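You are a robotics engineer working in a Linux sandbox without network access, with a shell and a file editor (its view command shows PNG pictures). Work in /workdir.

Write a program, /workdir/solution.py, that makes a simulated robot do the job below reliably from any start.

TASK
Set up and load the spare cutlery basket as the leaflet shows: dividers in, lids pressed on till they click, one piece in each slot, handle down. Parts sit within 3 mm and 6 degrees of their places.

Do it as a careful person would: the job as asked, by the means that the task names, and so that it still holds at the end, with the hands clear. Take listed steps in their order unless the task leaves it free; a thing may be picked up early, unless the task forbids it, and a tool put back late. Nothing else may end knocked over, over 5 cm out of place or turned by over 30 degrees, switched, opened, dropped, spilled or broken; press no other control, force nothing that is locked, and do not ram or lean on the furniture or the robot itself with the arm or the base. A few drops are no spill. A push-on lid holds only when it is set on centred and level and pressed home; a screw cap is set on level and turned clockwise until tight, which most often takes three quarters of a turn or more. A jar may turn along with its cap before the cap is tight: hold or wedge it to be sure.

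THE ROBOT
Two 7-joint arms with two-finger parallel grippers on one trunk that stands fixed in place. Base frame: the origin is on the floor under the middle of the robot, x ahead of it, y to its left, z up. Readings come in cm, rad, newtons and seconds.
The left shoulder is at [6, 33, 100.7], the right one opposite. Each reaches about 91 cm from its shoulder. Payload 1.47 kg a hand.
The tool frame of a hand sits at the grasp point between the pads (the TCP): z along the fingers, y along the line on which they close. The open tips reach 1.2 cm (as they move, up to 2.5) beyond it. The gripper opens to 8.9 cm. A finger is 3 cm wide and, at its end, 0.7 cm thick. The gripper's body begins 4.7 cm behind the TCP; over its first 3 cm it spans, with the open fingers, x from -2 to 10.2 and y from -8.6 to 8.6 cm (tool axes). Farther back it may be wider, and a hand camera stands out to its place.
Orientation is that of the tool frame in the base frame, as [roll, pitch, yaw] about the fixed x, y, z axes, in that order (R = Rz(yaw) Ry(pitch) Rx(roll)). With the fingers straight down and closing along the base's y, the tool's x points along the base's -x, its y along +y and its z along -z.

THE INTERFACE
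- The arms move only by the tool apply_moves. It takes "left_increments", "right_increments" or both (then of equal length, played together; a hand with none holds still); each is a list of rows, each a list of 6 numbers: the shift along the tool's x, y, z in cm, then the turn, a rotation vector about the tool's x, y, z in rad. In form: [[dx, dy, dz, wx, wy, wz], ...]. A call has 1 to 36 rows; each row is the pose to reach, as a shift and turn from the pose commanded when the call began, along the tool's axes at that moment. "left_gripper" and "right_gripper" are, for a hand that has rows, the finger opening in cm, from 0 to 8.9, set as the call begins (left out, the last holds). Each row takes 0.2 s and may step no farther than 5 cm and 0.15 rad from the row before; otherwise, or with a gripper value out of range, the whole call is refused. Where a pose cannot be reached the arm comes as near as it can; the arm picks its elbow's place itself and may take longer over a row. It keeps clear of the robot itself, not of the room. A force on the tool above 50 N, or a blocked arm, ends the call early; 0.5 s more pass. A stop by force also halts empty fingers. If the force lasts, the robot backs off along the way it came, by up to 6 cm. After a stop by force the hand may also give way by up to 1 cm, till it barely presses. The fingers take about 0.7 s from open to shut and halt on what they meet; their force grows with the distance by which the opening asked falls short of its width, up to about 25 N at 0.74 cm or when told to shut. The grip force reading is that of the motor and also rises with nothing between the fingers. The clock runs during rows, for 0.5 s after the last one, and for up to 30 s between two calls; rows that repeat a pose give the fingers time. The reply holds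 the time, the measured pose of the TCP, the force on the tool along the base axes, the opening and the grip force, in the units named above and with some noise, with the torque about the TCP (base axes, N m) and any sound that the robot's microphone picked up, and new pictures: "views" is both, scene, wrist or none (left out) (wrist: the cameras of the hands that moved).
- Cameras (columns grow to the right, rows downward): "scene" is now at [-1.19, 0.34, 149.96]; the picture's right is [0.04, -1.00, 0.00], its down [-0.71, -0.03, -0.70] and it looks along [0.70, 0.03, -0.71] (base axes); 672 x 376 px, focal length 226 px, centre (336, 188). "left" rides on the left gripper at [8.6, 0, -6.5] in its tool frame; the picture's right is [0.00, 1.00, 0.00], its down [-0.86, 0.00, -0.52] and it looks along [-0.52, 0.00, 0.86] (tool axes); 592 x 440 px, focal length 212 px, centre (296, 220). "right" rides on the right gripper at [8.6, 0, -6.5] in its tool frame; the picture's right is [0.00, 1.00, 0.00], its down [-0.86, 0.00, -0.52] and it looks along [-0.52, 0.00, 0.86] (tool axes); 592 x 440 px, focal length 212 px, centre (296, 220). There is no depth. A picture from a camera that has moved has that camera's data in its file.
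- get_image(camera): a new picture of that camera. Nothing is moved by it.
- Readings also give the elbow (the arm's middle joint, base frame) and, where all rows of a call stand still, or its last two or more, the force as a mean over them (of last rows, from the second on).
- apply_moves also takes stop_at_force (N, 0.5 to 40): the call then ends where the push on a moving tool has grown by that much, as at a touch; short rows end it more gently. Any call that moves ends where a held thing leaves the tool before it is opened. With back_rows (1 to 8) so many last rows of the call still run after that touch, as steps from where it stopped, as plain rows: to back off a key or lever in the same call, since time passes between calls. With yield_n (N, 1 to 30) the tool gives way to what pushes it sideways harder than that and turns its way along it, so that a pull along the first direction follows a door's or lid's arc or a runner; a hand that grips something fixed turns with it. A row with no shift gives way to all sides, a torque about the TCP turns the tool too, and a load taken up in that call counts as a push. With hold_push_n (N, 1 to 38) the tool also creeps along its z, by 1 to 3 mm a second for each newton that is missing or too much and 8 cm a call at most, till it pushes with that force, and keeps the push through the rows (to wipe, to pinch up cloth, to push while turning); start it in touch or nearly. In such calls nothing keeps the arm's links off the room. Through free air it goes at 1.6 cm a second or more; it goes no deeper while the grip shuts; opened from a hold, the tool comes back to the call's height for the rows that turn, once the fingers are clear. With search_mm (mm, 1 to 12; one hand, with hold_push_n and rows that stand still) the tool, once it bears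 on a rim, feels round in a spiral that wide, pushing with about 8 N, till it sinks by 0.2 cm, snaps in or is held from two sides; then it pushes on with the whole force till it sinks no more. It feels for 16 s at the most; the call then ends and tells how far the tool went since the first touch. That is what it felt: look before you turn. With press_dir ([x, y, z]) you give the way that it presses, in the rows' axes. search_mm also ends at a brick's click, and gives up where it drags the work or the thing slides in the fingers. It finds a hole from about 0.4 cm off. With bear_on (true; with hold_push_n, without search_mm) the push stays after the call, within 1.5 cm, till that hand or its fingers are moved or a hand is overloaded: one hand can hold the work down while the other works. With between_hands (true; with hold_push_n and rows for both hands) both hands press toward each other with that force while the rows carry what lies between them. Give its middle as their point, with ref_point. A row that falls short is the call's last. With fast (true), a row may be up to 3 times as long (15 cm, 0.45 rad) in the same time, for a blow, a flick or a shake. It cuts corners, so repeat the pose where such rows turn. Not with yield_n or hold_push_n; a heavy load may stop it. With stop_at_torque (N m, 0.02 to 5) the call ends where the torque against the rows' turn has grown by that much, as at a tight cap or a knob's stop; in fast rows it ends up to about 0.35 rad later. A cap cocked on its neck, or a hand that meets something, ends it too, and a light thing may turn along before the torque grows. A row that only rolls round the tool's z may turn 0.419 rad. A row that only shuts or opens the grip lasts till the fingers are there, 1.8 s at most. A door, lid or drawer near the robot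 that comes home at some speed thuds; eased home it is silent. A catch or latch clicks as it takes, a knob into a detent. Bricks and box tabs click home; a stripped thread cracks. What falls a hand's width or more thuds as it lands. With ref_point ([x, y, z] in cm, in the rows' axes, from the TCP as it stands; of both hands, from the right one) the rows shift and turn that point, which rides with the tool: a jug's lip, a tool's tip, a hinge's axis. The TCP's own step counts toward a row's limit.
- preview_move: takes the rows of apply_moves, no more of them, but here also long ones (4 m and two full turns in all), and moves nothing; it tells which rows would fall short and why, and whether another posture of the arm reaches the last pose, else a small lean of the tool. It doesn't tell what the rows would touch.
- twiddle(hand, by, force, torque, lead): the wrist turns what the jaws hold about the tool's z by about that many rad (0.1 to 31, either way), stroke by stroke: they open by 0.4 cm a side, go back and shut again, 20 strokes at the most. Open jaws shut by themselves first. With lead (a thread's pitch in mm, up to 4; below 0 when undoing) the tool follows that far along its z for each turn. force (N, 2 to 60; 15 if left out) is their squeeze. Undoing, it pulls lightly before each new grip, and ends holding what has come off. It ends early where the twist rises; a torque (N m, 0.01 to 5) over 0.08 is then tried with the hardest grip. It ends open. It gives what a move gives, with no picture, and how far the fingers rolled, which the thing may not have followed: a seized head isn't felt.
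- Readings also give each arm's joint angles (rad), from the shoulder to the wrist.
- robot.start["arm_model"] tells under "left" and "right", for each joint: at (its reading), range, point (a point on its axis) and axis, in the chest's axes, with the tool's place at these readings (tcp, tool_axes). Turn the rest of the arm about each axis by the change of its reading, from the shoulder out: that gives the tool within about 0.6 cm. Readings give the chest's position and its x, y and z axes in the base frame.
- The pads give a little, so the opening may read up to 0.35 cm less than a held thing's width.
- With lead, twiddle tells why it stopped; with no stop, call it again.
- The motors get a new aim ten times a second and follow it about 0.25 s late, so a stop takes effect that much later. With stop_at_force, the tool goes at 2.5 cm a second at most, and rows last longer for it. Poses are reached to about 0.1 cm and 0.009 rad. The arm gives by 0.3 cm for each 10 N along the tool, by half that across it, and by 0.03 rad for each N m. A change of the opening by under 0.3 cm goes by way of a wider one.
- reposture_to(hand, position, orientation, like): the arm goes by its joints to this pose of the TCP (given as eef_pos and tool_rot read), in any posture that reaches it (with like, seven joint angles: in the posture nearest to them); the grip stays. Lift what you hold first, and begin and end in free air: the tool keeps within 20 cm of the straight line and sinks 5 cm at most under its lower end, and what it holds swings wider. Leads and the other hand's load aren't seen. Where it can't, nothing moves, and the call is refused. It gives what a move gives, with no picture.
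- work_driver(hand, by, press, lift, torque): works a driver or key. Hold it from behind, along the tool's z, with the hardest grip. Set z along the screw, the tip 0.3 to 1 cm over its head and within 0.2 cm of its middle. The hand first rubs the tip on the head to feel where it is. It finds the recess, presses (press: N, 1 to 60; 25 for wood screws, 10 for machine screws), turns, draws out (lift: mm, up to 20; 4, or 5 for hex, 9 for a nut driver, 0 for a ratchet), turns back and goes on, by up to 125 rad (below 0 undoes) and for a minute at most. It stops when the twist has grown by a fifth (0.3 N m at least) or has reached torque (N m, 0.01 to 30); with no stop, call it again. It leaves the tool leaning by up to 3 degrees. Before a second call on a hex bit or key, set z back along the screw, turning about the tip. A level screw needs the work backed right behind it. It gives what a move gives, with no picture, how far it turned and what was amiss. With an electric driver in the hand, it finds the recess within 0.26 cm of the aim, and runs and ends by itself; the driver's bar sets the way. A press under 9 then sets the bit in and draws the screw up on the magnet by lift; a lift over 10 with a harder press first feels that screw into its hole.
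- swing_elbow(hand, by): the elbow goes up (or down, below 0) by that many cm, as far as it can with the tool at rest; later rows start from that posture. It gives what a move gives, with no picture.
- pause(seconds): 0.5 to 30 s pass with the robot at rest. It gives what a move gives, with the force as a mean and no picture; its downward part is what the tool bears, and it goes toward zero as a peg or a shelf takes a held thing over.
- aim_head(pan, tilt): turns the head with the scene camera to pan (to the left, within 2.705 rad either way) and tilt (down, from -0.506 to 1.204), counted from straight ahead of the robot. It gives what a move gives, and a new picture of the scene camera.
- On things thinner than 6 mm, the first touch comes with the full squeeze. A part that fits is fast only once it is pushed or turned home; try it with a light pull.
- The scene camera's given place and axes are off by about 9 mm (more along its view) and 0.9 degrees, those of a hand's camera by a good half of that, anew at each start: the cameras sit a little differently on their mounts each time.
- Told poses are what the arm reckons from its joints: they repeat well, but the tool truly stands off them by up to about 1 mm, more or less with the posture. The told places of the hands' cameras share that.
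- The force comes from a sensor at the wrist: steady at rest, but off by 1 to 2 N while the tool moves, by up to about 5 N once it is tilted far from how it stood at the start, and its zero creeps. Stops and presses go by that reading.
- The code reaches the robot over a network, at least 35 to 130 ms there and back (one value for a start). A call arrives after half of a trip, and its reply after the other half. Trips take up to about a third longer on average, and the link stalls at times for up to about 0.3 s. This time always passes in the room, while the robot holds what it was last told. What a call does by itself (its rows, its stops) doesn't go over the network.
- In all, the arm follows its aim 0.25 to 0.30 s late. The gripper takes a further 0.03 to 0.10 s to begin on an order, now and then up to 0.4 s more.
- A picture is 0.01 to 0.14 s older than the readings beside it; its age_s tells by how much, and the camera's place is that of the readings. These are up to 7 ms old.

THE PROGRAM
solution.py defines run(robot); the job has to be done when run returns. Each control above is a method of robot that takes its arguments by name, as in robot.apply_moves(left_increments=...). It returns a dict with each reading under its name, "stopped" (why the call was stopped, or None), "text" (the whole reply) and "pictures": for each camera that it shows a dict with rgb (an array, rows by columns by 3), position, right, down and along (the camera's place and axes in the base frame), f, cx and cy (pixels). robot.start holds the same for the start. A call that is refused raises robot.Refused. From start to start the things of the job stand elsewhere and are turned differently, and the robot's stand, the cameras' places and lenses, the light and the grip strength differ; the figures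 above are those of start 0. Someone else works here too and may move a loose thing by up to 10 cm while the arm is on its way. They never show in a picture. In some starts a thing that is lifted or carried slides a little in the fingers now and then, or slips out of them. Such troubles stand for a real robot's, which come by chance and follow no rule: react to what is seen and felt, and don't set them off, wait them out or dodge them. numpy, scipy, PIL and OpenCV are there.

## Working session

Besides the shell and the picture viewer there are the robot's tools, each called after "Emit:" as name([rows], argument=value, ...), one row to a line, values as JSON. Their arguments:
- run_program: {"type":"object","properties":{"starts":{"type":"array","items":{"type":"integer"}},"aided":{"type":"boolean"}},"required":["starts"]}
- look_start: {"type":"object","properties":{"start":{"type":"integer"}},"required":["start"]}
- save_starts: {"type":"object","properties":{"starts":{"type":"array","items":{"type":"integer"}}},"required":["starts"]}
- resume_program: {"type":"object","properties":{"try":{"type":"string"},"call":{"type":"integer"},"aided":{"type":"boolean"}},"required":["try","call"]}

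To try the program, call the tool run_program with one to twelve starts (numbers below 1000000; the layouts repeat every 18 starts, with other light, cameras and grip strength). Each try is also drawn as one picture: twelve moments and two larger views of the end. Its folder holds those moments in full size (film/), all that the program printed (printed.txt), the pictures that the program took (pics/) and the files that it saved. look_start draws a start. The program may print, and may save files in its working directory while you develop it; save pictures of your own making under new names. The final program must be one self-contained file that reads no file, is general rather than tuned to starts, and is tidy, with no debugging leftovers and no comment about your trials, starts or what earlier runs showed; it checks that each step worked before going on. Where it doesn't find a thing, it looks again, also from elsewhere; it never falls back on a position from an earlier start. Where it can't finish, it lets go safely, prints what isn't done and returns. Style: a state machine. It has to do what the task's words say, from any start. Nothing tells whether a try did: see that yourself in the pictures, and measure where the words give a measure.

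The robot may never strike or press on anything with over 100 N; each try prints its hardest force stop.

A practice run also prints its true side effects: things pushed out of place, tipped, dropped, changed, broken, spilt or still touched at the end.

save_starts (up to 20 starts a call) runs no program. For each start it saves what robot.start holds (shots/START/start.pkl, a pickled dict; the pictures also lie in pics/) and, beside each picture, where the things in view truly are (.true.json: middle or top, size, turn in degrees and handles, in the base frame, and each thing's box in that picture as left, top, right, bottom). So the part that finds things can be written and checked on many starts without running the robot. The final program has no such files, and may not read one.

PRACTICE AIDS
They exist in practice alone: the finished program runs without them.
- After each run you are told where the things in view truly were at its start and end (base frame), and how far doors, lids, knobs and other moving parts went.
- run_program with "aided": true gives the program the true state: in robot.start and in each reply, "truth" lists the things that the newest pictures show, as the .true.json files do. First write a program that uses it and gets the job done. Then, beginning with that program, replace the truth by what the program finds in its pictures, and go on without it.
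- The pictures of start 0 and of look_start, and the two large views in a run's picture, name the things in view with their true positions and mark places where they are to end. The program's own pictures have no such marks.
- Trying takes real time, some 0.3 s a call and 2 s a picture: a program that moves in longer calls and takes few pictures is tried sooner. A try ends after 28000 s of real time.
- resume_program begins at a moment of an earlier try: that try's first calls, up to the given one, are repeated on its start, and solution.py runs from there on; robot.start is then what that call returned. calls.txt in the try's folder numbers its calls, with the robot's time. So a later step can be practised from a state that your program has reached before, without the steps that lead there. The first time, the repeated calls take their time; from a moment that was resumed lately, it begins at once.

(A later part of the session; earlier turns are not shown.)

```bash
cd /workdir; cat src/d_arm.py
```

```text
# ---------------------------------------------------------------- moving

class Trouble(Exception):
    """A step did not go as planned."""


class NoWay(Trouble):
    """No move was found that serves, or the robot would not make it."""


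class Displaced(Trouble):
    """The basket is not where it was."""


class Part:
    """One part: its kind, and its pose on the table or, while it is held, in the tool frame."""

    def __init__(self, kind, pose):
        self.kind, self.pose = kind, pose

    @property
    def fallen(self):
        return self.pose[2, 2] < np.cos(np.radians(14))

    def boxes(self, frame=np.eye(4), margin=0.0):
        return boxes_at(frame @ self.pose, self.kind.boxes, margin)


class Linkage:
    """An arm's joints: where they put the tool, and which angles suit a pose best."""

    # The easy range of each joint, the strain per radian beyond it, and the strain per radian within.
    EASY = np.array([(-1.4, -0.9, -1.0, 1.15, -1.5, -0.9, -2.5), (1.4, 1.3, 1.0, 2.7, 1.5, 1.8, 2.5)])
    BEYOND = np.array((1.0, 1.0, 1.0, 3.3, 1.0, 2.0, 3.0))
    WITHIN = np.array((0.05, 0.05, 0.45, 0.0, 0.3, 0.05, 0.1))
    SEEDS = np.array([(0, 0.3, 0, 1.7, swivel, bend, roll) for swivel, bend in ((0, 1), (1.3, 0.6), (-1.3, 0.6))
                      for roll in (-2, 0, 2)], float)

    def __init__(self, model, chest):
        self.rest, self.limits = np.array(model["at"]), np.array(model["range"]).T + ((0.12,), (-0.12,))
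        self.limits[0, 3] = 0.7
        self.points = placed(chest, model["point"])
        self.axes = unit(np.array(model["axis"])) @ chest[:3, :3].T
        self.tool = chest @ pose_of(model["tcp"], np.transpose(model["tool_axes"]))
        self.wall_y = -np.inf

    def forward(self, angles):
        """For each row of angles: the tool's pose, and each joint's point and axis."""
        frames, points, axes = np.tile(np.eye(4), (len(angles), 1, 1)), [], []
        for point, axis, change in zip(self.points, self.axes, (angles - self.rest).T):
            points.append(frames[:, :3, :3] @ point + frames[:, :3, 3])
            axes.append(frames[:, :3, :3] @ axis)
            joint = np.tile(np.eye(4), (len(angles), 1, 1))
            joint[:, :3, :3] = Rotation.from_rotvec(change[:, None] * axis).as_matrix()
            joint[:, :3, 3] = point - joint[:, :3, :3] @ point
            frames = frames @ joint
        return frames @ self.tool, np.stack(points, 1), np.stack(axes, 1)

    def wall_room(self, points, axes):
        """How far the elbow, the forearm's bulge and the wrist keep from the wall on the right."""
        return np.min([points[:, 3, 1] - 7, (points - 7.5 * axes)[:, 5, 1] - 6.5, points[:, 6, 1] - 5], 0) - self.wall_y

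    def solve(self, goals, angles, ease=(3.0,) * 22):
        """From these angles on, reach each goal, easing the joints on the way; gives angles and strains.

        Strain also comes of being near the wall, or near a posture in which the joints line up.
        """
        for weight in (*ease, *[0.003] * 8):
            tools, points, axes = self.forward(angles)
            twist = Rotation.from_matrix(goals[:, :3, :3] @ tools[:, :3, :3].transpose(0, 2, 1)).as_rotvec()
            miss = np.c_[goals[:, :3, 3] - tools[:, :3, 3], 20 * twist]
            effect = np.concatenate([np.cross(axes, tools[:, None, :3, 3] - points), 20 * axes], 2)
            beyond = angles - np.clip(angles, *self.EASY)
            slope = self.BEYOND ** 2 * beyond + self.WITHIN ** 2 * angles
            stiffness = weight * (self.BEYOND ** 2 * (beyond != 0) + self.WITHIN ** 2) + 1
            step = np.linalg.solve(effect @ effect.transpose(0, 2, 1) + stiffness[:, None] * np.eye(7),
                                   effect @ miss[..., None] - weight * slope[..., None])[..., 0]
            angles = np.clip(angles + step / np.maximum(np.abs(step).max(1, keepdims=True) / 0.4, 1), *self.limits)
        strains = (((self.BEYOND * beyond) ** 2 + (self.WITHIN * angles) ** 2).sum(1)
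                   + 1.5 * np.maximum(1 - np.linalg.svd(effect, compute_uv=False)[:, -1] / 3, 0) ** 2
                   + 6 * np.maximum(1 - self.wall_room(points, axes) / 4, 0) ** 2)
        return angles, np.where(np.linalg.norm(miss, axis=1) < 0.15, strains, np.inf)

    def postures(self, goals):
        """For each goal, the angles and strains of the postures that the seeds lead to."""
        angles, strains = self.solve(np.repeat(goals, len(self.SEEDS), 0), np.tile(self.SEEDS, (len(goals), 1)))
        return angles.reshape(len(goals), -1, 7), strains.reshape(len(goals), -1)

    def strains(self, goals):
        """How hard each goal is to reach: about 0 if easy, over 2 if awkward, infinite if out of reach."""
        return self.postures(goals)[1].min(1)

    def swings(self, first, last, count):
        """That many swings from one posture to another, each ending on the straight line between them.

        Gives each one's last pose and angles, and the tool's way; nothing if the tool would stray far.
        """
        angles = np.linspace(first, last, count + 1)
        poses = self.forward(angles)[0]
        poses[:, :3, 3] = np.linspace(poses[0, :3, 3], poses[-1, :3, 3], count + 1)
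        angles, strains = self.solve(poses, angles, ease=(0.003,) * 6)
        ways = [self.forward(np.linspace(*pair, 24 // count + 1)) for pair in zip(angles, angles[1:])]
        for tools, *joints in ways:
            places, room = tools[:, :3, 3], self.wall_room(*joints)
            astray = np.linalg.norm(places - np.linspace(places[0], places[-1], len(places)), axis=1).max()
            sinks = places[:, 2].min() < places[[0, -1], 2].min() - 4
            if astray > 16 or sinks or room.min() < min(room[0], 1.0) or np.isinf(strains[1:]).any():
                return [], []
        return list(zip(poses[1:], angles[1:])), np.concatenate([way[0] for way in ways])


class Link:
    """The robot's controls, and the newest readings."""

    def __init__(self, robot):
        self.robot, self.readings = robot, dict(robot.start)

    def call(self, control, **arguments):
        try:
            reply = getattr(self.robot, control)(**arguments)
        except self.robot.Refused as refusal:
            raise NoWay(f"{control} was refused: {refusal}") from None
        self.readings.update(reply)
        return reply


class Arm:
    """One arm, with its camera and what it holds."""

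    # How far to rise before a swing, to sink after it, and to draw back toward the robot for it.
    DETOURS = ((0, 0, 0), (0, 5, 0), (5, 0, 0), (5, 5, 0), (10, 0, 0), (10, 5, 0), (5, 10, 0), (10, 10, 0), (10, 5, 6),
               (10, 10, 6), (16, 5, 0), (16, 10, 0), (16, 10, 10), (22, 10, 0), (22, 18, 0), (22, 18, 10),
               (22, 22, 16))

    def __init__(self, link, side):
        readings = link.readings
        self.link, self.side, self.sign = link, side, 1 if side == "left" else -1
        self.linkage = Linkage(readings["arm_model"][side],
                               pose_of(readings["chest position"], np.transpose(readings["chest axes"])))
        self.correction, self.load, self.grip, self.heard = np.eye(4), None, None, ""
        self.scatter = np.zeros(3)

    def reading(self, name):
        return np.array(self.link.readings[f"{self.side}_{name}"], float)

    @property
    def pose(self):
        return pose_of(self.reading("eef_pos"), Rotation.from_euler("xyz", self.reading("tool_rot")).as_matrix())

    @property
    def opening(self):
        return float(self.reading("gripper_width"))

    @property
    def aim(self):
        """The pose last commanded, from which rows count: the tool stands a little off it."""
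        return shift(*-self.scatter) @ self.pose

    def boxes(self):
        """The hand and what it holds, in the tool frame."""
        return hand_boxes(self.opening) + (self.load.boxes() if self.load else [])

    def holding_at(self, pose):
        """The tool's pose that brings the load to this pose."""
        return pose @ inverse(self.load.pose)

    def pads(self):
        """The place between the pads, in the load's frame: there it slides and tilts most easily."""
        return shift(*placed(inverse(self.load.pose), (0, 0, 1.5)))

    def sight_load(self, views, spread, screens=(), reach=10.0, shape=None):
        """Measure how the load, or that shape of it, sits in the fingers."""
        kind = self.load.kind
        fit = refine(views, self.pose @ self.load.pose, shape or kind, spread, screens, reach, self.pads())
        if fit.share < 0.35:
            raise Trouble(f"the {kind.name} does not sit in the fingers as it should")
        self.load.pose = inverse(self.pose) @ fit.pose

    def match_load(self, views, spans, screens=(), head=True):
        """Find how far a piece has slid and tilted in the fingers."""
        pose = match_piece(views, self.pose @ self.load.pose, self.load.kind, self.pads(), spans, screens, head)
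        self.load.pose = inverse(self.pose) @ pose

    def match_divider(self, view, spread):
        """Find how a divider sits in the fingers, if the picture shows its face; spread is along the tool's axes."""
        fit = match_mesh([view], self.pose @ self.load.pose, self.pose @ shift(z=1.5), spread)
        if fit.share > PLAIN_MESH:
            before, self.load.pose = self.load.pose, inverse(self.pose) @ fit.pose
            if apart(before, self.load.pose)[1] > 90:
                self.grip = self.grip._replace(tool=inverse(self.load.pose), last=False)
                raise NoWay("the divider is the other way up")

    def sight_hanging(self, view):
        """Measure how a piece hangs from its head.  A small twist is hard to tell, so little of it is believed."""
        self.match_load([view], (1.2, 0, 14), head=False)
        self.sight_load([view], (0.03, 0.1, 0.05, 0.01, 1, 2), reach=6.0)
        twist = twist_of(view, self.pose @ self.load.pose, self.load.kind)
        self.load.pose = self.load.pose @ turn("x", np.clip(twist ** 3 / (twist ** 2 + 9), -12, 12))

    def feel_load(self, lower, view):
        """The load's origin hangs that much lower than it seemed, on the same line of sight."""
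        pose = self.pose @ self.load.pose
        sight = (pose - self.pose @ inverse(view.tool) @ view.camera)[:3, 3]
        self.load.pose = inverse(self.pose) @ shift(*sight * -lower / sight[2]) @ pose

    def look(self):
        picture = self.link.call("get_image", camera=self.side)["pictures"][self.side]
        return View(picture, self.pose, self.opening, self.correction)

    def order(self, control, goal, **arguments):
        """Give an order that moves the arm to a goal; tells whether a touch ended it."""
        moving = apart(self.pose, goal)[0] > 0.3
        reply = self.link.call(control, **arguments)
        miss = self.pose[:3, 3] - goal[:3, 3]
        self.scatter = 0.65 * miss * (np.linalg.norm(miss) < 0.2)
        self.heard += reply["text"]
        lost = "left the tool" in reply["text"]
        if self.load and (self.opening < 0.15 or lost and f"({self.side} hand)" in reply["text"]):
            self.load = None
            raise Trouble("the part slipped out of the fingers")
        if "out of reach" in reply["text"]:
            raise NoWay(f"the {self.side} arm fell short")
        if moving and (lost or reply["stopped"] and "stop_at_force" not in arguments):
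            raise Trouble(f"the {self.side} arm was stopped: {reply['stopped']}")
        return bool(reply["stopped"])

    def move(self, *legs, grip=None, limit=None, push=None):
        """Go straight to each (pose, cm per row), bearing down by push N; tells whether a touch of limit N ended it."""
        waypoints = [self.aim]
        for goal, pace in legs:
            start, step = waypoints[-1], step_between(waypoints[-1], goal)
            count = int(np.ceil(max(np.linalg.norm(step[:3]) / pace, np.linalg.norm(step[3:]) / 0.1) - 1e-3))
            waypoints += [start @ nudge(step * (index + 1) / count) for index in range(count)]
        waypoints = waypoints[1:] + waypoints[-1:]
        options = {"stop_at_force": limit, "hold_push_n": push, f"{self.side}_gripper": grip}
        options = {name: value for name, value in options.items() if value is not None}
        for first in range(0, len(waypoints), 36):
            rows = waypoints[first:first + 36]
            options[f"{self.side}_increments"] = [step_between(self.aim, pose).tolist() for pose in rows]
            if self.order("apply_moves", rows[-1], **options):
                return True
        return False

    def open(self, opening):
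        self.load = None
        if abs(self.opening - opening) > 0.3:
            self.move(grip=opening)

    def close(self, load, grip):
        self.move(grip=0.0)
        if self.opening < 0.2 or abs(self.opening - grip.width) > 0.33 + 0.04 * grip.width:
            raise Trouble(f"the fingers did not get hold of the {load.kind.name}")
        self.load, self.grip = load, grip

    def back_off(self):
        """Let go of anything but the load, and rise till the hand and the load are well above the lids."""
        self.move(grip=0.0 if self.load else min(self.opening + 1.2, 8.8))
        lowest = placed(self.pose, skin(self.boxes()))[:, 2].min()
        rise = MAT_Z + BASKET.top + (4 if self.load else 9) - lowest
        if rise > 0:
            self.move((raised(self.pose, rise), 2))

    def travel(self, goal, obstacles):
        """Swing by the joints to a pose, in shorter swings if the robot will not make a long one."""
        route = self.route(goal, obstacles, (1, 3))
        try:
            self.follow(*route)
        except NoWay:
            self.follow(*self.route(goal, obstacles, (3,)))

    def follow(self, before, swings, after):
        if before:
            self.move(*[(pose, 3.5) for pose in before])
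        for pose, angles in swings:
            self.order("reposture_to", pose, hand=self.side, position=pose[:3, 3].tolist(), like=angles.tolist(),
                       orientation=Rotation.from_matrix(pose[:3, :3]).as_euler("xyz").tolist())
        if after:
            self.move(*[(pose, 3.0) for pose in after])

    def route(self, goal, obstacles, counts):
        """A free way to a pose: straight moves as far as need be, one of counts swings, and straight moves."""
        def room(tools):
            return clearance(np.vstack([placed(tool, points) for tool in tools]), obstacles)

        starts = np.array([shift(-back, 0, rise) @ self.pose for rise, _, back in self.DETOURS])
        ends = np.array([shift(-back / 2, 0, fall) @ goal for _, fall, back in self.DETOURS])
        now, points = np.tile(self.reading("joint angles"), (len(starts), 1)), skin(self.boxes(), 1.5)
        firsts, first_strains = self.linkage.solve(starts, now, ease=(0.003,) * 6)
        [postures], [strains] = self.linkage.postures(np.array([goal]))
        costs = strains + 0.12 * np.abs(postures - now[0]).max(1)
        for posture in postures[np.unique(costs.round(2), return_index=True)[1][:3]]:
            lasts, last_strains = self.linkage.solve(ends, np.tile(posture, (len(ends), 1)), ease=(3.0,) * 4)
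            for wanted, count, (index, (rise, fall, back)) in product((3.0, 1.5), counts, enumerate(self.DETOURS)):
                if np.isinf(last_strains[index]) or (rise and np.isinf(first_strains[index])):
                    continue
                needed = min(wanted, room([starts[index], ends[index]]) - 0.2)
                swings, way = self.linkage.swings(firsts[index], lasts[index], count) if needed > 1.0 else ([], [])
                if swings and room(way) >= needed:
                    return ([raised(starts[0], rise - back / 2), starts[index]] if rise else [],
                            swings[:-1] + [(ends[index], lasts[index])],
                            [raised(goal, fall - back / 4), goal] if fall else [])
        raise NoWay(f"the {self.side} arm found no free way")
```

```bash
cd /workdir; cat src/e_bench.py
```

```text
# ---------------------------------------------------------------- what is known of the table

TABLE = box((25, 130), (-90, 90), (MAT_Z - 10, MAT_Z))
# In the frame of the basket as first found: where loose parts may lie, the room that the leaflet may
# take up, and the wall to the right of the table.
WORKTOP = box((-23.5, 10.5), (-58, 58), (-1, 1))
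LEAFLET = box((10.5, 45), (-35, 35), (0, 27))
WALL = box((-90, 45), (-80, -64.5), (-70, 90))


def middle_of(part):
    return placed(part.pose, part.kind.boxes[0].pose[:3, 3])


def settled(pose):
    """A part's measured pose, taken as level unless it clearly tilts."""
    return pose if pose[2, 2] < np.cos(np.radians(3.5)) else levelled(pose, pose[2, 3])


def is_new(part, others):
    return clearance([middle_of(part)], [one for other in others for one in other.boxes()]) > 0.6


class Bench:
    """The basket, the parts that are in it and those that are loose, as last seen."""

    def __init__(self):
        self.basket = self.home = self.front = None
        self.loose, self.holders, self.stands, self.fitted = [], [], [], []

    @property
    def worktop(self):
        return boxes_at(self.home, [WORKTOP])[0]

    def loaded_basket(self):
        return boxes_at(self.basket, BASKET.body) + [one for part in self.fitted for one in part.boxes(self.basket)]

    def obstacles(self, but=None):
        """Everything on the table but one loose part."""
        if self.basket is None:
            return [box((25, 130), (-90, 90), (MAT_Z, MAT_Z + 12))]
        loose = [one for part in self.loose if part is not but for one in part.boxes()]
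        return self.holders + boxes_at(self.home, [LEAFLET, WALL]) + self.loaded_basket() + loose

    def note_loose(self, parts):
        """Take these for the loose parts; the first ones seen also tell where the stands and rails are."""
        self.loose = sorted(parts, key=lambda part: -part.pose[1, 3])
        if self.front is None:
            self.holders = [one for part in parts for one in boxes_at(settled(part.pose), part.kind.holder)]
            dividers = [part.pose[:3, 3] for part in parts if part.kind is DIVIDER]
            self.front = shift(*np.median(dividers or [placed(self.basket, (-16, 0, 0))], axis=0)[:2], MAT_Z)

    def standing(self, frame):
        """The boxes of the cutlery that stands in the basket."""
        return [one for part in self.fitted if part.kind in PIECES for one in part.boxes(frame)]

    def fit_basket(self, view, guess, spread, screens=()):
        assembly = Assembly([(part.kind, part.pose) for part in self.fitted if part.kind not in PIECES])
        screens = list(screens) + self.standing(guess)
        return surest(refine([view], guess, assembly, spread, screens, reach, shift(z=BASKET.top)) for reach in (4, 10))

    def find_basket(self, view, centre):
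        """Look for the basket all round a place; tells whether it is there."""
        guesses = guess_baskets(view, centre) + ([] if self.basket is None else [self.basket])
        pose, share = surest(self.fit_basket(view, guess, (1, 1, 0.7, 1, 1, 3)) for guess in guesses)
        if share > 0.55:
            self.basket = levelled(pose @ shift(z=BASKET.top), MAT_Z)
            self.home = self.basket if self.home is None else self.home
        return share > 0.55

    def sight_basket(self, view, screens=()):
        """The basket's pose as this picture shows it."""
        fit = self.fit_basket(view, self.basket, (0.5, 0.5, 0.15, 0.3, 0.3, 2), screens)
        if fit.share < 0.5:
            raise Displaced("the basket is not where it was")
        self.basket = levelled(fit.pose @ shift(z=BASKET.top), MAT_Z)
        return levelled(fit.pose @ shift(z=BASKET.top), fit.pose[2, 3])

    def sight_lid(self, view, place):
        """The basket's pose, that of a lid near this place in the basket's frame, and the share seen of it."""
        basket = self.sight_basket(view, boxes_at(self.basket @ place, LID.boxes, 0.2))
        fit = refine([view], basket @ place, LID, (0.4, 0.4, 0.4, 3, 3, 3))
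        return basket, inverse(basket) @ fit.pose, fit.share

    def sight_loose(self, view, part, expected):
        """A loose part's pose from close by; of poses that are the same for it, the one nearest to expected."""
        kind, centre = part.kind, middle_of(part)
        if kind is DIVIDER and part.fallen:
            fit = match_mesh([view], expected, expected @ kind.boxes[0].pose, (0.5, 0.1, 0.5, 1.5, 3, 1.5))
            near = [fit.pose if fit.share > PLAIN_MESH else expected]
        else:
            near = [pose for pose in find_parts(view, kind, centre[:2], (9, 9), self.loaded_basket(), expected)
                    if np.linalg.norm(middle_of(Part(kind, pose)) - centre) < 2]
        if not near:
            raise Trouble(f"the {kind.name} is not where it was")
        pose = settled(lying_pose(view, near[0], kind) if kind in PIECES else near[0])
        return min((pose @ turn("z", flip) for flip in kind.flips), key=lambda one: apart(one, expected)[1])


# ---------------------------------------------------------------- planning

# Which arm takes which loose part, by which end and which of its grips; and whether it only lays the part
# down to be taken anew.
Plan = namedtuple("Plan", "cost arm part flip grip relay", defaults=(None, None, 0, 0, False))
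# The grip with which the other hand takes a part over, and the pose in which it is offered.
Passing = namedtuple("Passing", "cost grip offer", defaults=(None, None))


def camera_at(place, way, lean):
    """The tool's pose that puts its camera at a place, toward the heading way and leaning that way."""
    return shift(*place) @ turn("z", way) @ tool_over(0, 0, lean, depth=0) @ shift(-8.6, 0, 6.5)


def crowding(points, obstacles, wanted):
    """A cost for points that come nearer to something than wanted; infinite where they touch."""
    room = clearance(points, obstacles)
    return 3 * max(1 - room / wanted, 0) if room > 0 else np.inf


def reach_costs(arm, tools, distance):
    """The arm's greatest strain on the way to each tool pose from that far back."""
    goals = np.array([backed(tool, distance * part) for tool in tools for part in (0, 0.5, 1)])
    return arm.linkage.strains(goals).reshape(-1, 3).max(1) if len(goals) else np.zeros(0)


def grip_costs(arm, pose, grips):
    """How well the arm can hold a part at this pose with each grip."""
    return reach_costs(arm, [pose @ grip.tool for grip in grips], 10) + [grip.dislike for grip in grips]


def approach_cost(kind, pose, grip, obstacles):
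    """How close the open hand comes to other things on its way to a grip; infinite if there is no room."""
    tool = pose @ grip.tool
    if np.isinf(grip.dislike) or tool[2, 2] > -0.6:
        return np.inf
    if placed(tool, hand_skin(grip.width))[:, 2].min() < floor_under(kind, pose) - 0.05:
        return np.inf
    way = [placed(backed(tool, distance), hand_skin(grip.opening)) for distance in (-grip.sink, 3)]
    return crowding(np.vstack(way), obstacles, 0.6)


def cheapest(options, costs, aim):
    if not np.isfinite(costs).any():
        raise NoWay(f"there is no way to {aim}")
    return options[int(np.argmin(costs))]


def ways_to_take(bench, arms, part, tried):
    """Plans that only pick a part up, each with its grip; one like a tool pose already tried costs more."""
    kind, obstacles, ways = part.kind, bench.obstacles(but=part), []
    for flip in kind.flips:
        pose = settled(part.pose) @ turn("z", flip)
        grips = kind.grips(pose)
        repeats = [sum(np.less(apart(pose @ grip.tool, tool), (1.2, 8)).all() for tool in tried) for grip in grips]
        costs = 1.5 * np.array(repeats) + [approach_cost(kind, pose, grip, obstacles) for grip in grips]
        free = np.flatnonzero(np.isfinite(costs))
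        for arm in arms:
            strains = grip_costs(arm, pose, [grips[index] for index in free])
            ways += [(Plan(costs[index] + strain, arm, part, flip, index), grips[index])
                     for index, strain in zip(free, strains)]
    return sorted(ways, key=lambda way: way[0].cost)


def plan_passing(bench, giver, held, taker, step, most=np.inf):
    """The cheapest way to hand over a part held with some grip and put it in, unless that costs more than most."""
    grips, giving = step.kind.last_grips(), boxes_at(held.tool, hand_boxes(held.opening))
    costs = (np.minimum(grip_costs(taker, bench.basket @ step.place, grips), 20)
             + [crowding(placed(grip.tool, hand_skin(grip.opening)), giving, 1.5) for grip in grips])
    cost, grip = costs.min(), grips[costs.argmin()]
    if cost + 0.5 >= most:
        return Passing(np.inf)
    offers = [bench.front @ offer for offer in step.kind.offers(taker.sign)]
    points, obstacles = skin(giving + boxes_at(grip.tool, hand_boxes(grip.opening)), 1.5), [TABLE] + bench.obstacles()
    wrists = placed(held.tool, (0, 0, -20)) - placed(grip.tool, (0, 0, -20))
    crossing = [max(12 - giver.sign * offer[1, :3] @ wrists, 0) for offer in offers]
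    costs = (reach_costs(giver, [offer @ held.tool for offer in offers], 5)
             + reach_costs(taker, [offer @ grip.tool for offer in offers], 8)
             + [crowding(placed(offer, points), obstacles, 2.5) for offer in offers] + crossing)
    return Passing(cost + costs.min(), grip, offers[costs.argmin()])


def plan_step(bench, arms, step, tried):
    """The cheapest plan for a step.  Parts are preferred in their order, and a fallen one before the rest."""
    kind, place, best = step.kind, bench.basket @ step.place, Plan(np.inf)
    relaying = min(grip_costs(arm, place, kind.last_grips()).min() for arm in arms) + (3 if kind is LID else 5)
    for index, part in enumerate(part for part in bench.loose if part.kind is kind):
        rank = index + 3 * (not part.fallen)
        for plan, grip in ways_to_take(bench, arms, part, tried) if best.cost > rank + 4 else []:
            cost, taker = plan.cost + rank, arms[plan.arm is arms[0]]
            if cost >= best.cost:
                break
            if grip.last:
                placing = grip_costs(plan.arm, place, [grip])[0]
            else:
                placing = plan_passing(bench, plan.arm, grip, taker, step, min(best.cost - cost, relaying)).cost
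            plan = plan._replace(cost=cost + min(placing, relaying), relay=relaying < placing)
            best = min(best, plan, key=lambda one: one.cost)
    return best


def plan_spot(bench, arm, taker):
    """Where an arm can put its load for the taker to pick it up: in a stand, or on a free spot of the table."""
    kind, obstacles = arm.load.kind, bench.obstacles() + boxes_at(shift(z=-2), [TABLE])
    if kind is DIVIDER and arm.opening < 1:
        spots = [stand @ turn("z", flip) for stand in bench.stands for flip in kind.flips]
        obstacles = [one for one in obstacles if not any(one is holder for holder in bench.holders)]
    else:
        spots = [bench.front @ shift(x, y) @ lying
                 for x in (0, -2.5, 4) for y in range(-48, 49, 6) for lying in kind.lying]
    tools = [arm.holding_at(spot) for spot in spots]
    points = np.vstack([hand_skin(arm.grip.opening), skin(arm.load.boxes(), 0.35)])
    costs = reach_costs(arm, tools, 6)
    for index in np.flatnonzero(np.isfinite(costs)):
        costs[index] += crowding(placed(tools[index], points), obstacles, 1.0)
        costs[index] += 0.02 * np.linalg.norm(spots[index][:2, 3] - bench.front[:2, 3])
    best, least = None, np.inf
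    for index in np.argsort(costs):
        if costs[index] + 1 < least:
            ways = ways_to_take(bench, [taker], Part(kind, spots[index]), [])
            cost = costs[index] + min([plan.cost for plan, _ in ways] + [10])
            best, least = (spots[index], cost) if cost < least else (best, least)
    if best is None:
        raise NoWay(f"there is no way to lay the {kind.name} down")
    return best


def plan_drag(bench, arms, part):
    """How to pull a part to where there is room to grip it: the arm, the tool's pose on it, and the shift."""
    kind, middle, obstacles = part.kind, middle_of(part), bench.obstacles(but=part)
    points = skin(part.boxes(shift(z=0.3)), 0.5)

    def pull_cost(pull):
        x, y, _ = placed(inverse(bench.worktop.pose) @ pull, middle)
        room = clearance(np.vstack([points + share * pull[:3, 3] for share in (0.5, 1)]), obstacles)
        if room < 0 or not within(x, y, *bench.worktop.half[:2] - 4):
            return np.inf
        pose = pull @ part.pose
        gripping = min(approach_cost(kind, pose, grip, obstacles) + grip.dislike for grip in kind.grips(pose))
        return min(gripping, 10) - min(room, 2) + 0.2 * np.linalg.norm(pull[:3, 3])

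    pulls = [shift(*placed(turn("z", way), (length, 0, 0))) for length in (2.5, 5) for way in range(0, 360, 30)]
    pull = cheapest(pulls, [pull_cost(pull) for pull in pulls], f"take a {kind.name}")
    options = [(arm, shift(*middle) @ turn("z", way) @ tool_over(0, kind.boxes[0].half.min() + corner_drop(lean), lean))
               for arm in arms for way in (0, 45, -45, 90, -90) for lean in (0, 15)]
    costs = [reach_costs(arm, [tool, pull @ tool], 8).max()
             + crowding(np.vstack([placed(one, hand_skin(0.0)) for one in (tool, pull @ tool)]), obstacles, 1.0)
             for arm, tool in options]
    return *cheapest(options, costs, f"reach a {kind.name}"), pull
```

```bash
cd /workdir; head -c 29000 src/f_job.py
```

```text
# ---------------------------------------------------------------- the job

class State(Enum):
    FIND_BASKET = auto()
    CALIBRATE = auto()
    INSPECT = auto()
    SEARCH = auto()
    SURVEY = auto()
    CHOOSE = auto()
    DRAG = auto()
    PICK = auto()
    LAY_DOWN = auto()
    INSERT_DIVIDER = auto()
    SET_LID = auto()
    PRESS_LID = auto()
    HAND_OVER = auto()
    INSERT_PIECE = auto()
    RECOVER = auto()
    FINISH = auto()
    DONE = auto()


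# For each step: how often it may go wrong, how often a grip may be set about, and how often the table is searched.
MOST_TROUBLES, MOST_TRIES, MOST_SEARCHES = 7, 14, 3


class Job:
    """The state machine.  Each state has a method of its name, which gives the next state."""

    def __init__(self, robot):
        link = Link(robot)
        self.arms = [Arm(link, "left"), Arm(link, "right")]
        self.bench, self.todo = Bench(), list(STEPS)
        self.parked, self.calibrated = [], []
        self.plan = self.arm = None
        self.troubles, self.tried, self.searches, self.overview = [], [], 0, []

    def run(self, state=State.FIND_BASKET):
        while state is not State.DONE:
            try:
                state = getattr(self, state.name.lower())()
            except (Trouble, ValueError) as trouble:
                print(f"{self.todo[0].label if self.todo else 'at the end'}: {trouble}")
                self.troubles.append(trouble)
                state = State.RECOVER

    # ------------------------------------------------------------ helpers

    @property
    def step(self):
        return self.todo[0]

    def other(self, arm):
        return self.arms[arm is self.arms[0]]

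    def hands(self):
        return [one for arm in self.arms for one in boxes_at(arm.pose, hand_boxes(arm.opening), 0.15)]

    def lacking(self, kind, parts):
        """Whether fewer of a kind are among these parts than are still needed."""
        return sum(part.kind is kind for part in parts) < sum(step.kind is kind for step in self.todo)

    def go(self, arm, goal):
        """Bring one hand to a pose, with the other out of the way unless it offers a part."""
        other = self.other(arm)
        if not other.load:
            self.park(other)
        self.parked = [side for side in self.parked if side != arm.side]
        arm.travel(goal, [TABLE] + self.bench.obstacles() + boxes_at(other.pose, other.boxes()))

    def park(self, arm):
        if arm.side not in self.parked:
            other = self.other(arm)
            arm.travel(camera_at((40, 40 * arm.sign, MAT_Z + 39), -40 * arm.sign, 15),
                       [TABLE] + self.bench.obstacles() + boxes_at(other.pose, other.boxes()))
            self.parked.append(arm.side)

    def look_from(self, place, lean=31):
        """A picture from a place, straight down unless the hand leans more, by the hand that gets there best."""
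        arms = [arm for arm in self.arms if arm.load] or self.arms
        options = [(arm, camera_at(place, way, lean)) for arm in arms for way in (0, -35 * arm.sign)]
        costs = [arm.linkage.strains(np.array([tool]))[0] + 0.02 * abs(place[1] - 33 * arm.sign)
                 + 0.01 * abs(heading(tool)) for arm, tool in options]
        arm, tool = cheapest(options, costs, "look there")
        if not arm.load:
            arm.open(0.0)
        self.go(arm, tool)
        return arm.look()

    def lid_place(self):
        """Where the lid of this step's bay lies on the basket."""
        return next(part.pose for part in self.bench.fitted
                    if part.kind is LID and abs(part.pose[1, 3] - self.step.place[1, 3]) < 1)

    def pressing(self, arm, pose):
        """The tool's pose with its finger tips on top of this step's divider or lid, near the middle."""
        top = self.step.kind.top
        presses = [Grip(tool_over(1.5 * np.cos(np.radians(lean)), top + corner_drop(lean), lean), dislike)
                   for lean, dislike in ((20, 0.0), (30, 0.2), (42, 0.6))]
        return pose @ cheapest(presses, grip_costs(arm, pose, presses), "press there").tool

    def step_done(self, pose):
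        """Note the part as fitted.  Fallen parts may have leant on it, so they are to be found anew."""
        self.bench.fitted.append(Part(self.todo.pop(0).kind, pose))
        self.bench.loose = [part for part in self.bench.loose if not part.fallen]
        self.troubles, self.tried, self.searches = [], [], 0
        return State.CHOOSE

    # ------------------------------------------------------------ finding

    def find_basket(self):
        middle = np.array((68, -4)) if self.bench.basket is None else self.bench.basket[:2, 3]
        for x, y in middle + ((0, 0), (0, 24), (0, -24), (10, 0), (-10, 0)):
            if self.bench.find_basket(self.look_from((x - 14, y, MAT_Z + 40)), (x, y)):
                if self.arm:
                    return self.use_load() if self.arm.load else State.INSPECT
                for arm in self.arms:
                    arm.linkage.wall_y = placed(self.bench.home, WALL.pose[:3, 3] + WALL.half)[1]
                return State.CALIBRATE
        raise Trouble("the basket is nowhere to be seen")

    def calibrate(self):
        """Each hand looks at the basket's rim from several sides, to learn how its camera sits."""
        for arm in sorted(self.arms, key=lambda arm: arm.side in self.parked):
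            if arm.side in self.calibrated:
                continue
            side = arm.sign
            tools = [camera_at(placed(self.bench.basket, (x, y * side, BASKET.top + z)), way * side, lean)
                     for x, y, z, way, lean in ((-5, 2, 20, 0, 31), (-10, 10, 20, -90, 45),
                                                (-18, 4, 13, -170, -35), (-11, 13, 17, 90, -10))]
            arm.open(0.0)
            views = []
            for tool, strain in zip(tools, arm.linkage.strains(np.array(tools))):
                if np.isfinite(strain):
                    self.go(arm, tool)
                    views.append(arm.look())
            arm.correction, fit = calibrate(views, self.bench.basket)
            if len(views) < 2 or fit.share < 0.62:
                raise Trouble(f"the {arm.side} camera's pictures of the basket do not agree")
            self.bench.basket = levelled(fit.pose, MAT_Z)
            self.calibrated.append(arm.side)
        return State.SEARCH

    def inspect(self):
        """After trouble, look or feel whether this step's part has come to its place all the same."""
        arm, kind, place = self.arm, self.step.kind, self.step.place
        if kind in PIECES:
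            view = self.look_from(placed(self.bench.basket, (place[0, 3] - 20, place[1, 3], 27)), lean=55)
            there = stands_out(view, kind, self.bench.sight_basket(view) @ place)
            return self.step_done(place) if there else State.SEARCH
        tool = self.pressing(arm, self.bench.basket @ place)
        arm.open(0.0)
        self.go(arm, raised(tool, 8))
        arm.move((raised(tool, 1), 0.5), (raised(tool, -1), 0.2), limit=8)
        height = arm.pose[2, 3] - tool[2, 3]
        arm.move((raised(tool, max(height, 0) + 7) @ shift(-5), 3))
        if kind is LID:
            return State.PRESS_LID if -0.5 < height < 1.0 else State.SEARCH
        return self.step_done(place) if abs(height) < 0.45 else State.SEARCH

    def search(self):
        """Look the table over for loose parts, each time from other places."""
        x, z, y = ((-21, 32, 33), (-12, 38, 26), (-26, 27, 38))[self.searches % 3]
        bench, wanted, parts = self.bench, self.step.kind, []
        self.searches, self.overview = self.searches + 1, []
        stretches = [(y, 33), (0, 0), (-y, -33)]
        for camera_y, middle_y in stretches[::-1] if "left" in self.parked else stretches:
            self.overview.append(self.look_from(placed(bench.home, (x, camera_y, z))))
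            centre, size = placed(bench.home, (-8, middle_y, 0))[:2], (24, 26 if middle_y else 16)
            for kind in {step.kind for step in self.todo}:
                poses = find_parts(self.overview[-1], kind, centre, size, bench.loaded_basket())
                parts += [Part(kind, pose) for pose in poses if is_new(Part(kind, pose), parts)]
        covered = [part for part in bench.loose if part.kind is not wanted and self.lacking(part.kind, parts)
                   and is_new(part, parts)]
        if wanted not in PIECES and len(self.troubles) > 1 and self.tried:
            parts = [part for part in parts if part.kind is not wanted or is_new(part, [self.plan.part])]
        bench.note_loose(parts + covered)
        return State.SURVEY if wanted not in PIECES and self.lacking(wanted, parts) else State.CHOOSE

    def survey(self):
        """Look from several sides at grey that no known part explains: a missing part may have fallen there."""
        bench, kind = self.bench, self.step.kind
        for x, y, _ in stray_spots(self.overview, bench.obstacles(), bench.worktop)[:2]:
            views = []
            for ahead, aside, lean in ((0, 14, 20), (-7, 0, 20), (8, 0, 0), (0, -14, 20)):
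                with suppress(NoWay):
                    views.append(self.look_from((x + ahead, y + aside, MAT_Z + 24), lean))
            pose = find_fallen(views, kind, (x, y), bench.obstacles(), bench.worktop) if len(views) > 1 else None
            if pose is not None:
                bench.loose.insert(0, Part(kind, pose))
            if not self.lacking(kind, bench.loose):
                break
        return State.CHOOSE

    # ------------------------------------------------------------ taking a part

    def choose(self):
        """Settle the part, arm and grip for the next step."""
        if not self.todo or len(self.tried) >= MOST_TRIES:
            return State.FINISH
        kind = self.step.kind
        if self.lacking(kind, self.bench.loose) and self.searches < MOST_SEARCHES:
            return State.SEARCH
        if not any(part.kind is kind for part in self.bench.loose):
            raise Trouble(f"no loose {kind.name} is to be seen")
        plan = plan_step(self.bench, self.arms, self.step, self.tried)
        if np.isinf(plan.cost):
            return State.DRAG
        self.plan, self.arm, plan.arm.heard = plan, plan.arm, ""
        return State.PICK

    def drag(self):
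        """With shut finger tips on its face, pull a part that no grip can reach to where there is more room."""
        part = max((part for part in self.bench.loose if part.kind is self.step.kind), key=lambda part: part.fallen)
        arm, tool, pull = plan_drag(self.bench, self.arms, part)
        self.plan, self.arm = Plan(0, arm, part), arm
        self.tried.append(tool)
        arm.open(0.0)
        self.go(arm, raised(tool, 8))
        arm.move((raised(tool, 3), 2.5))
        if arm.move((raised(tool, 1), 0.4), (raised(tool, -0.6), 0.2), limit=3):
            arm.move((pull @ arm.pose, 0.4), push=4)
        arm.move((raised(arm.pose, 8), 3))
        return State.SEARCH

    def pick(self):
        """Look at the part again from just above, then take it.  Wide open fingers first feel for the mat."""
        arm, part, kind = self.arm, self.plan.part, self.step.kind
        planned = settled(part.pose) @ turn("z", self.plan.flip)
        grip = kind.grips(planned)[self.plan.grip]
        self.tried.append(planned @ grip.tool)
        arm.open(grip.opening)
        self.go(arm, backed(planned @ grip.tool, 9))
        part.pose = self.bench.sight_loose(arm.look(), part, planned)
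        grip = kind.grips(part.pose)[self.plan.grip]
        crowded = np.isinf(approach_cost(kind, part.pose, grip, self.bench.obstacles(but=part)))
        if crowded or apart(part.pose, planned)[1] > 15:
            return State.CHOOSE
        tool, feeling = part.pose @ grip.tool, grip.sink > 0.3
        arm.move((backed(tool, 3), 3))
        touched = arm.move((backed(tool, 0.6), 0.5), (backed(tool, -(grip.sink + 0.35) * feeling), 0.2), limit=4)
        if touched:
            short = (arm.pose - tool)[:3, 3] @ (backed(tool, 1) - tool)[:3, 3] + grip.sink
            if short > grip.slack:
                raise Trouble(f"the fingers met something above the {kind.name}")
            tool = backed(tool, short - 0.6 * grip.sink + 0.05)
        if touched or feeling:
            arm.move((tool, 1))
        arm.close(Part(kind, inverse(tool) @ part.pose), grip)
        self.bench.loose.remove(part)
        if kind is DIVIDER and not part.fallen:
            self.bench.stands.append(part.pose)
        arm.move((raised(tool, 2), 1), (raised(tool, 6), 2.5))
        return self.use_load()

    def use_load(self):
        """The state that goes on with the part in the hand."""
        if self.plan.relay:
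            return State.LAY_DOWN
        if not self.arm.grip.last:
            return State.HAND_OVER
        return {DIVIDER: State.INSERT_DIVIDER, LID: State.SET_LID}.get(self.step.kind, State.INSERT_PIECE)

    def lay_down(self):
        """Put the part down, to be taken by the other hand or anew by the same one."""
        self.set_aside(self.arm, self.other(self.plan.arm) if self.plan.relay else self.plan.arm)
        return State.CHOOSE

    def set_aside(self, arm, taker):
        """Set the load down for the taker.  What does not stand there is to be found anew."""
        kind, opening, spot = arm.load.kind, arm.grip.opening, plan_spot(self.bench, arm, taker)
        tool = arm.holding_at(spot)
        self.go(arm, raised(tool, 6))
        tool = raised(tool, max(MAT_Z - placed(tool, skin(hand_boxes(arm.opening)))[:, 2].min(), 0))
        arm.move((raised(tool, 2), 2.5))
        arm.move((raised(tool, 0.6), 0.3), (raised(tool, -1), 0.15), limit=3)
        arm.open(opening)
        if Part(kind, spot).fallen:
            self.searches = 0
        else:
            self.bench.loose.insert(0, Part(kind, spot))
        arm.move((raised(tool, 8), 3))

    def hand_over(self):
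        """One hand offers the part over the mat, and the other takes it with a grip for putting it in."""
        giver, taker = self.arm, self.other(self.arm)
        cost, grip, offer = plan_passing(self.bench, giver, giver.grip, taker, self.step)
        if np.isinf(cost):
            raise NoWay("there is no way to hand the part over")
        self.go(giver, giver.holding_at(offer))
        taker.open(grip.opening)
        self.go(taker, offer @ grip.tool @ shift(z=-5.5))
        for _ in range(4):
            self.sight_offer(giver, taker)
            tool = giver.pose @ giver.load.pose @ grip.tool
            distance, angle = apart(tool, offer @ grip.tool)
            if distance < 1.0 and angle < 4:
                break
            giver.move((giver.holding_at(offer), 1.5))
        else:
            raise Trouble("the part does not stay as it is offered")
        taker.move((tool @ shift(z=-3.5), 2))
        if taker.move((tool, 0.5), limit=4):
            raise Trouble("the fingers met the offered part")
        taker.close(Part(giver.load.kind, inverse(grip.tool)), grip)
        self.arm = taker
        giver.open(giver.grip.opening)
        giver.move((backed(giver.pose, 6) @ shift(z=-1), 2.5))
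        return self.use_load()

    def sight_offer(self, giver, taker):
        """Measure how the offered part sits in the giver's fingers."""
        if giver.load.kind is DIVIDER:
            giver.match_divider(giver.look(), (0.4, 0.05, 0.5, 5, 12, 1))
        else:
            views, hands = (giver.look(), taker.look()), self.hands()
            giver.match_load(views, (1.5, 0.6, 24), hands)
            giver.sight_load(views[:1], (0.15, 0.2, 0.1, 0.5, 0.5, 0.7), hands, 6.0)
            giver.sight_load(views[1:], (0.15, 0.2, 0.1, 0.3, 1.5, 0.3), hands, 10.0, giver.load.kind.head)

    # ------------------------------------------------------------ dividers and lids

    def insert_divider(self):
        """Hold the divider over its grooves, where the other hand sees how it sits, and feel it in."""
        arm, watcher, place = self.arm, self.other(self.arm), self.step.place
        mouth = BASKET.top - BASKET.floor
        above = raised(self.bench.basket @ place, mouth + 4)
        self.go(arm, arm.holding_at(above))
        tools = [above @ turn("z", way * watcher.sign) @ camera_at((-17, 0, 13), 0, lean)
                 for way in (-90, -70, -55) for lean in (60, 72)]
        self.go(watcher, cheapest(tools, watcher.linkage.strains(np.array(tools)), "see the divider's face"))
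        for aside in ((0, 0), (0.12, 0), (-0.12, 0), (0, 0.12), (0, -0.12)):
            arm.match_divider(watcher.look(), (1, 0, 1, 0, 7, 0))
            arm.move((raised(arm.holding_at(self.bench.basket @ place), mouth + 2), 2))
            basket = self.bench.sight_basket(arm.look(), arm.load.boxes(arm.pose, 0.15))
            seat = arm.holding_at(basket @ shift(*aside) @ place)
            arm.move((raised(seat, mouth + 0.5), 1))
            if not arm.move((raised(seat, mouth - 1.2), 0.15), limit=4):
                break
            arm.move((raised(seat, mouth + 4), 1))
        else:
            raise Trouble("the divider does not go into its grooves")
        arm.move((raised(seat, 0.6), 0.5), (raised(seat, -0.4), 0.15), limit=6)
        if arm.pose[2, 3] > seat[2, 3] + 2:
            raise Trouble("the divider sticks half way")
        arm.open(arm.grip.opening)
        arm.move((raised(seat, 8), 3))
        view = arm.look()
        goal = self.bench.sight_basket(view) @ place
        fit = refine([view], goal, DIVIDER, (0.1, 0.3, 0.3, 0.1, 2, 2), reach=4.0, pivot=shift(z=DIVIDER.top))
        if fit.share < 0.4 or apart(fit.pose, goal)[0] > 0.5:
            raise Trouble("the divider is not seen in its grooves")
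        return self.step_done(place)

    def set_lid(self):
        """Lower the lid over its two pegs; if it comes to rest on top of them, lift it and aim anew."""
        arm, place = self.arm, self.step.place
        self.go(arm, raised(arm.holding_at(self.bench.basket @ place), 3.5))
        for aside in ((0, 0), (0, 0), (0, 0), (0.25, 0), (-0.25, 0), (0, 0.25), (0, -0.25)):
            view = arm.look()
            arm.sight_load([view], (0.4, 0.2, 0.3, 1, 5, 1))
            basket = self.bench.sight_basket(view, arm.load.boxes(arm.pose, 0.15))
            seat = arm.holding_at(basket @ shift(*aside) @ place)
            distance, angle = apart(arm.pose, raised(seat, 3.2))
            if distance < 0.9 and angle < 2.5:
                arm.move((raised(seat, 1.3), 1))
                arm.move((raised(seat, -0.3), 0.1), limit=5)
                if arm.pose[2, 3] < seat[2, 3] + 0.5:
                    break
            arm.move((raised(seat, 3), 1))
        else:
            raise Trouble("the lid does not go over its pegs")
        arm.open(arm.grip.opening)
        arm.move((raised(seat, 7), 3))
        return State.PRESS_LID

    def press_lid(self):
        """Press on the lid's middle, beside the slot, till it clicks."""
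        arm, place = self.arm, self.step.place
        basket, lid, share = self.bench.sight_lid(arm.look(), place)
        if share < 0.5 or np.linalg.norm((lid - place)[:2, 3]) > 0.35:
            raise Trouble("the lid is not seen over its pegs")
        tool = self.pressing(arm, basket @ place)
        arm.move((raised(tool, 4), 3), grip=2.6)
        for force in (20, 30):
            arm.move((raised(tool, 0.9), 2))
            arm.move((raised(tool, -1.5), 0.12), limit=force)
            if "snap" in arm.heard or "click" in arm.heard:
                break
        else:
            raise Trouble("the lid did not click")
        arm.move((raised(tool, 7) @ shift(-5), 3))
        _, lid, share = self.bench.sight_lid(arm.look(), place)
        if share < 0.5 or apart(lid, place)[0] > 0.35:
            raise Trouble("the lid is not home")
        return self.step_done(shift(*lid[:2, 3], BASKET.top))

    # ------------------------------------------------------------ cutlery

    def insert_piece(self):
        """Lower the handle into its slot leaning, one corner first; draw that to the walls and right it."""
        arm, kind, along = self.arm, self.step.kind, self.step.place[0, 3]
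        slot = shift(along, 0, BASKET.floor - BASKET.top) @ turn("y", -90)
        corner = shift(along - kind.half_thickness, -kind.width / 2, LID.top)

        def holding(x, y, z, lean=1.0):
            """The tool's pose for the handle's corner this far from its place in the slot's mouth."""
            leaning = corner @ shift(x, y, z) @ turn("y", -14 * lean) @ turn("x", 10 * lean) @ inverse(corner)
            return arm.holding_at(lid @ leaning @ raised(slot, MOUTH))

        lid = self.bench.basket @ self.lid_place()
        self.go(arm, holding(-10.5 - along, 0, 3.5))
        view = arm.look()
        arm.sight_hanging(view)
        self.bench.sight_basket(view, arm.load.boxes(arm.pose, 0.15))
        basket = self.bench.basket
        lid = basket @ self.lid_place()
        arm.move((holding(LID.slots[-1] - along, 0.35, 3.3), 2.5), (holding(0.33, 0.35, 1.8), 1.5))
        for x in (0.33, 0.33, 0.33, 0.0, 0.6):
            view = arm.look()
            arm.sight_hanging(view)
            lid, share = refine([view], basket @ self.lid_place(), LID, (0.15, 0.15, 0.01, 0.01, 0.01, 0.5),
                                arm.load.boxes(arm.pose, 0.15) + self.bench.standing(basket), 5.0)
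            if share < 0.4:
                raise Displaced("the slot is not where it was")
            distance, angle = apart(arm.pose, holding(0.33, 0.35, 1.8))
            if distance < 1.2 and angle < 4:
                if arm.move((holding(x, 0.35, 0.7), 0.4), (holding(x, 0.35, -1.0), 0.1), limit=2.5):
                    arm.feel_load(0.8 * (arm.pose - holding(x, 0.35, -0.19))[2, 3], view)
                z = (arm.pose - holding(x, 0.35, 0))[2, 3]
                righting = [(holding(-0.2, -0.2, z - 0.6 * part, 1 - part), 2) for part in (0.25, 0.5, 0.75, 1)]
                if not arm.move((holding(-0.2, -0.2, z), 0.15), *righting, (holding(0, 0, z - 1.4, 0), 0.3), limit=7):
                    break
                arm.move((raised(arm.pose, 2), 0.5))
            arm.move((holding(0.33, 0.35, 1.8), 1.5))
        else:
            raise Trouble("the handle does not go into its slot")
        seat, opening = arm.holding_at(lid @ slot), kind.head.width + 1.0
        hand, standing = skin(hand_boxes(opening), 0.4), self.bench.standing(basket)
        height = next((height for height in np.arange(0.2, 4, 0.25)
                       if clearance(placed(raised(seat, height), hand), standing) > 0.4), 4.0)
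        arm.move((raised(seat, height), 0.5), limit=5)
        if arm.pose[2, 3] > seat[2, 3] + height + 2:
            raise Trouble("the handle sticks in its slot")
        arm.open(opening)
        arm.move((arm.pose @ shift(z=-4), 2), (raised(arm.pose @ shift(z=-6), 2), 2.5))
        view = arm.look()
        if not stands_out(view, kind, self.bench.sight_basket(view) @ self.lid_place() @ slot):
            raise Trouble("the piece is not seen in its slot")
        return self.step_done(self.lid_place() @ slot)

    # ------------------------------------------------------------ trouble, and the end

    def clear_hands(self):
        for arm in sorted(self.arms, key=lambda arm: bool(arm.load)):
            if arm.side not in self.parked:
                arm.back_off()

    def recover(self):
        """Get the hands clear and take stock anew.  A load is put down, or by turns taken on by another way."""
        if len(self.troubles) > MOST_TROUBLES:
            return State.FINISH
        self.clear_hands()
        if not (self.arm and self.arm.load) or isinstance(self.troubles[-1], Displaced):
            return State.FIND_BASKET
        blocked = [isinstance(trouble, NoWay) for trouble in self.troubles]
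        if blocked[-1] and sum(blocked) % 2:
            self.park(self.arm)
            return self.use_load()
        return State.LAY_DOWN

    def finish(self):
        undone = [step.label for step in self.todo]
        print("Not done: " + ", ".join(undone) if undone else "The basket is set up and loaded.")
        if self.troubles:
            with suppress(Trouble):
                self.clear_hands()
        for arm in self.arms:
            try:
                if arm.load:
                    self.set_aside(arm, arm)
                self.park(arm)
            except Trouble as trouble:
                print(f"The {arm.side} hand stays where it is: {trouble}")
        return State.DONE


def run(robot):
    Job(robot).run()
```

```bash
cd /workdir; tail -c +29001 src/f_job.py
```

```text
(no output)
```

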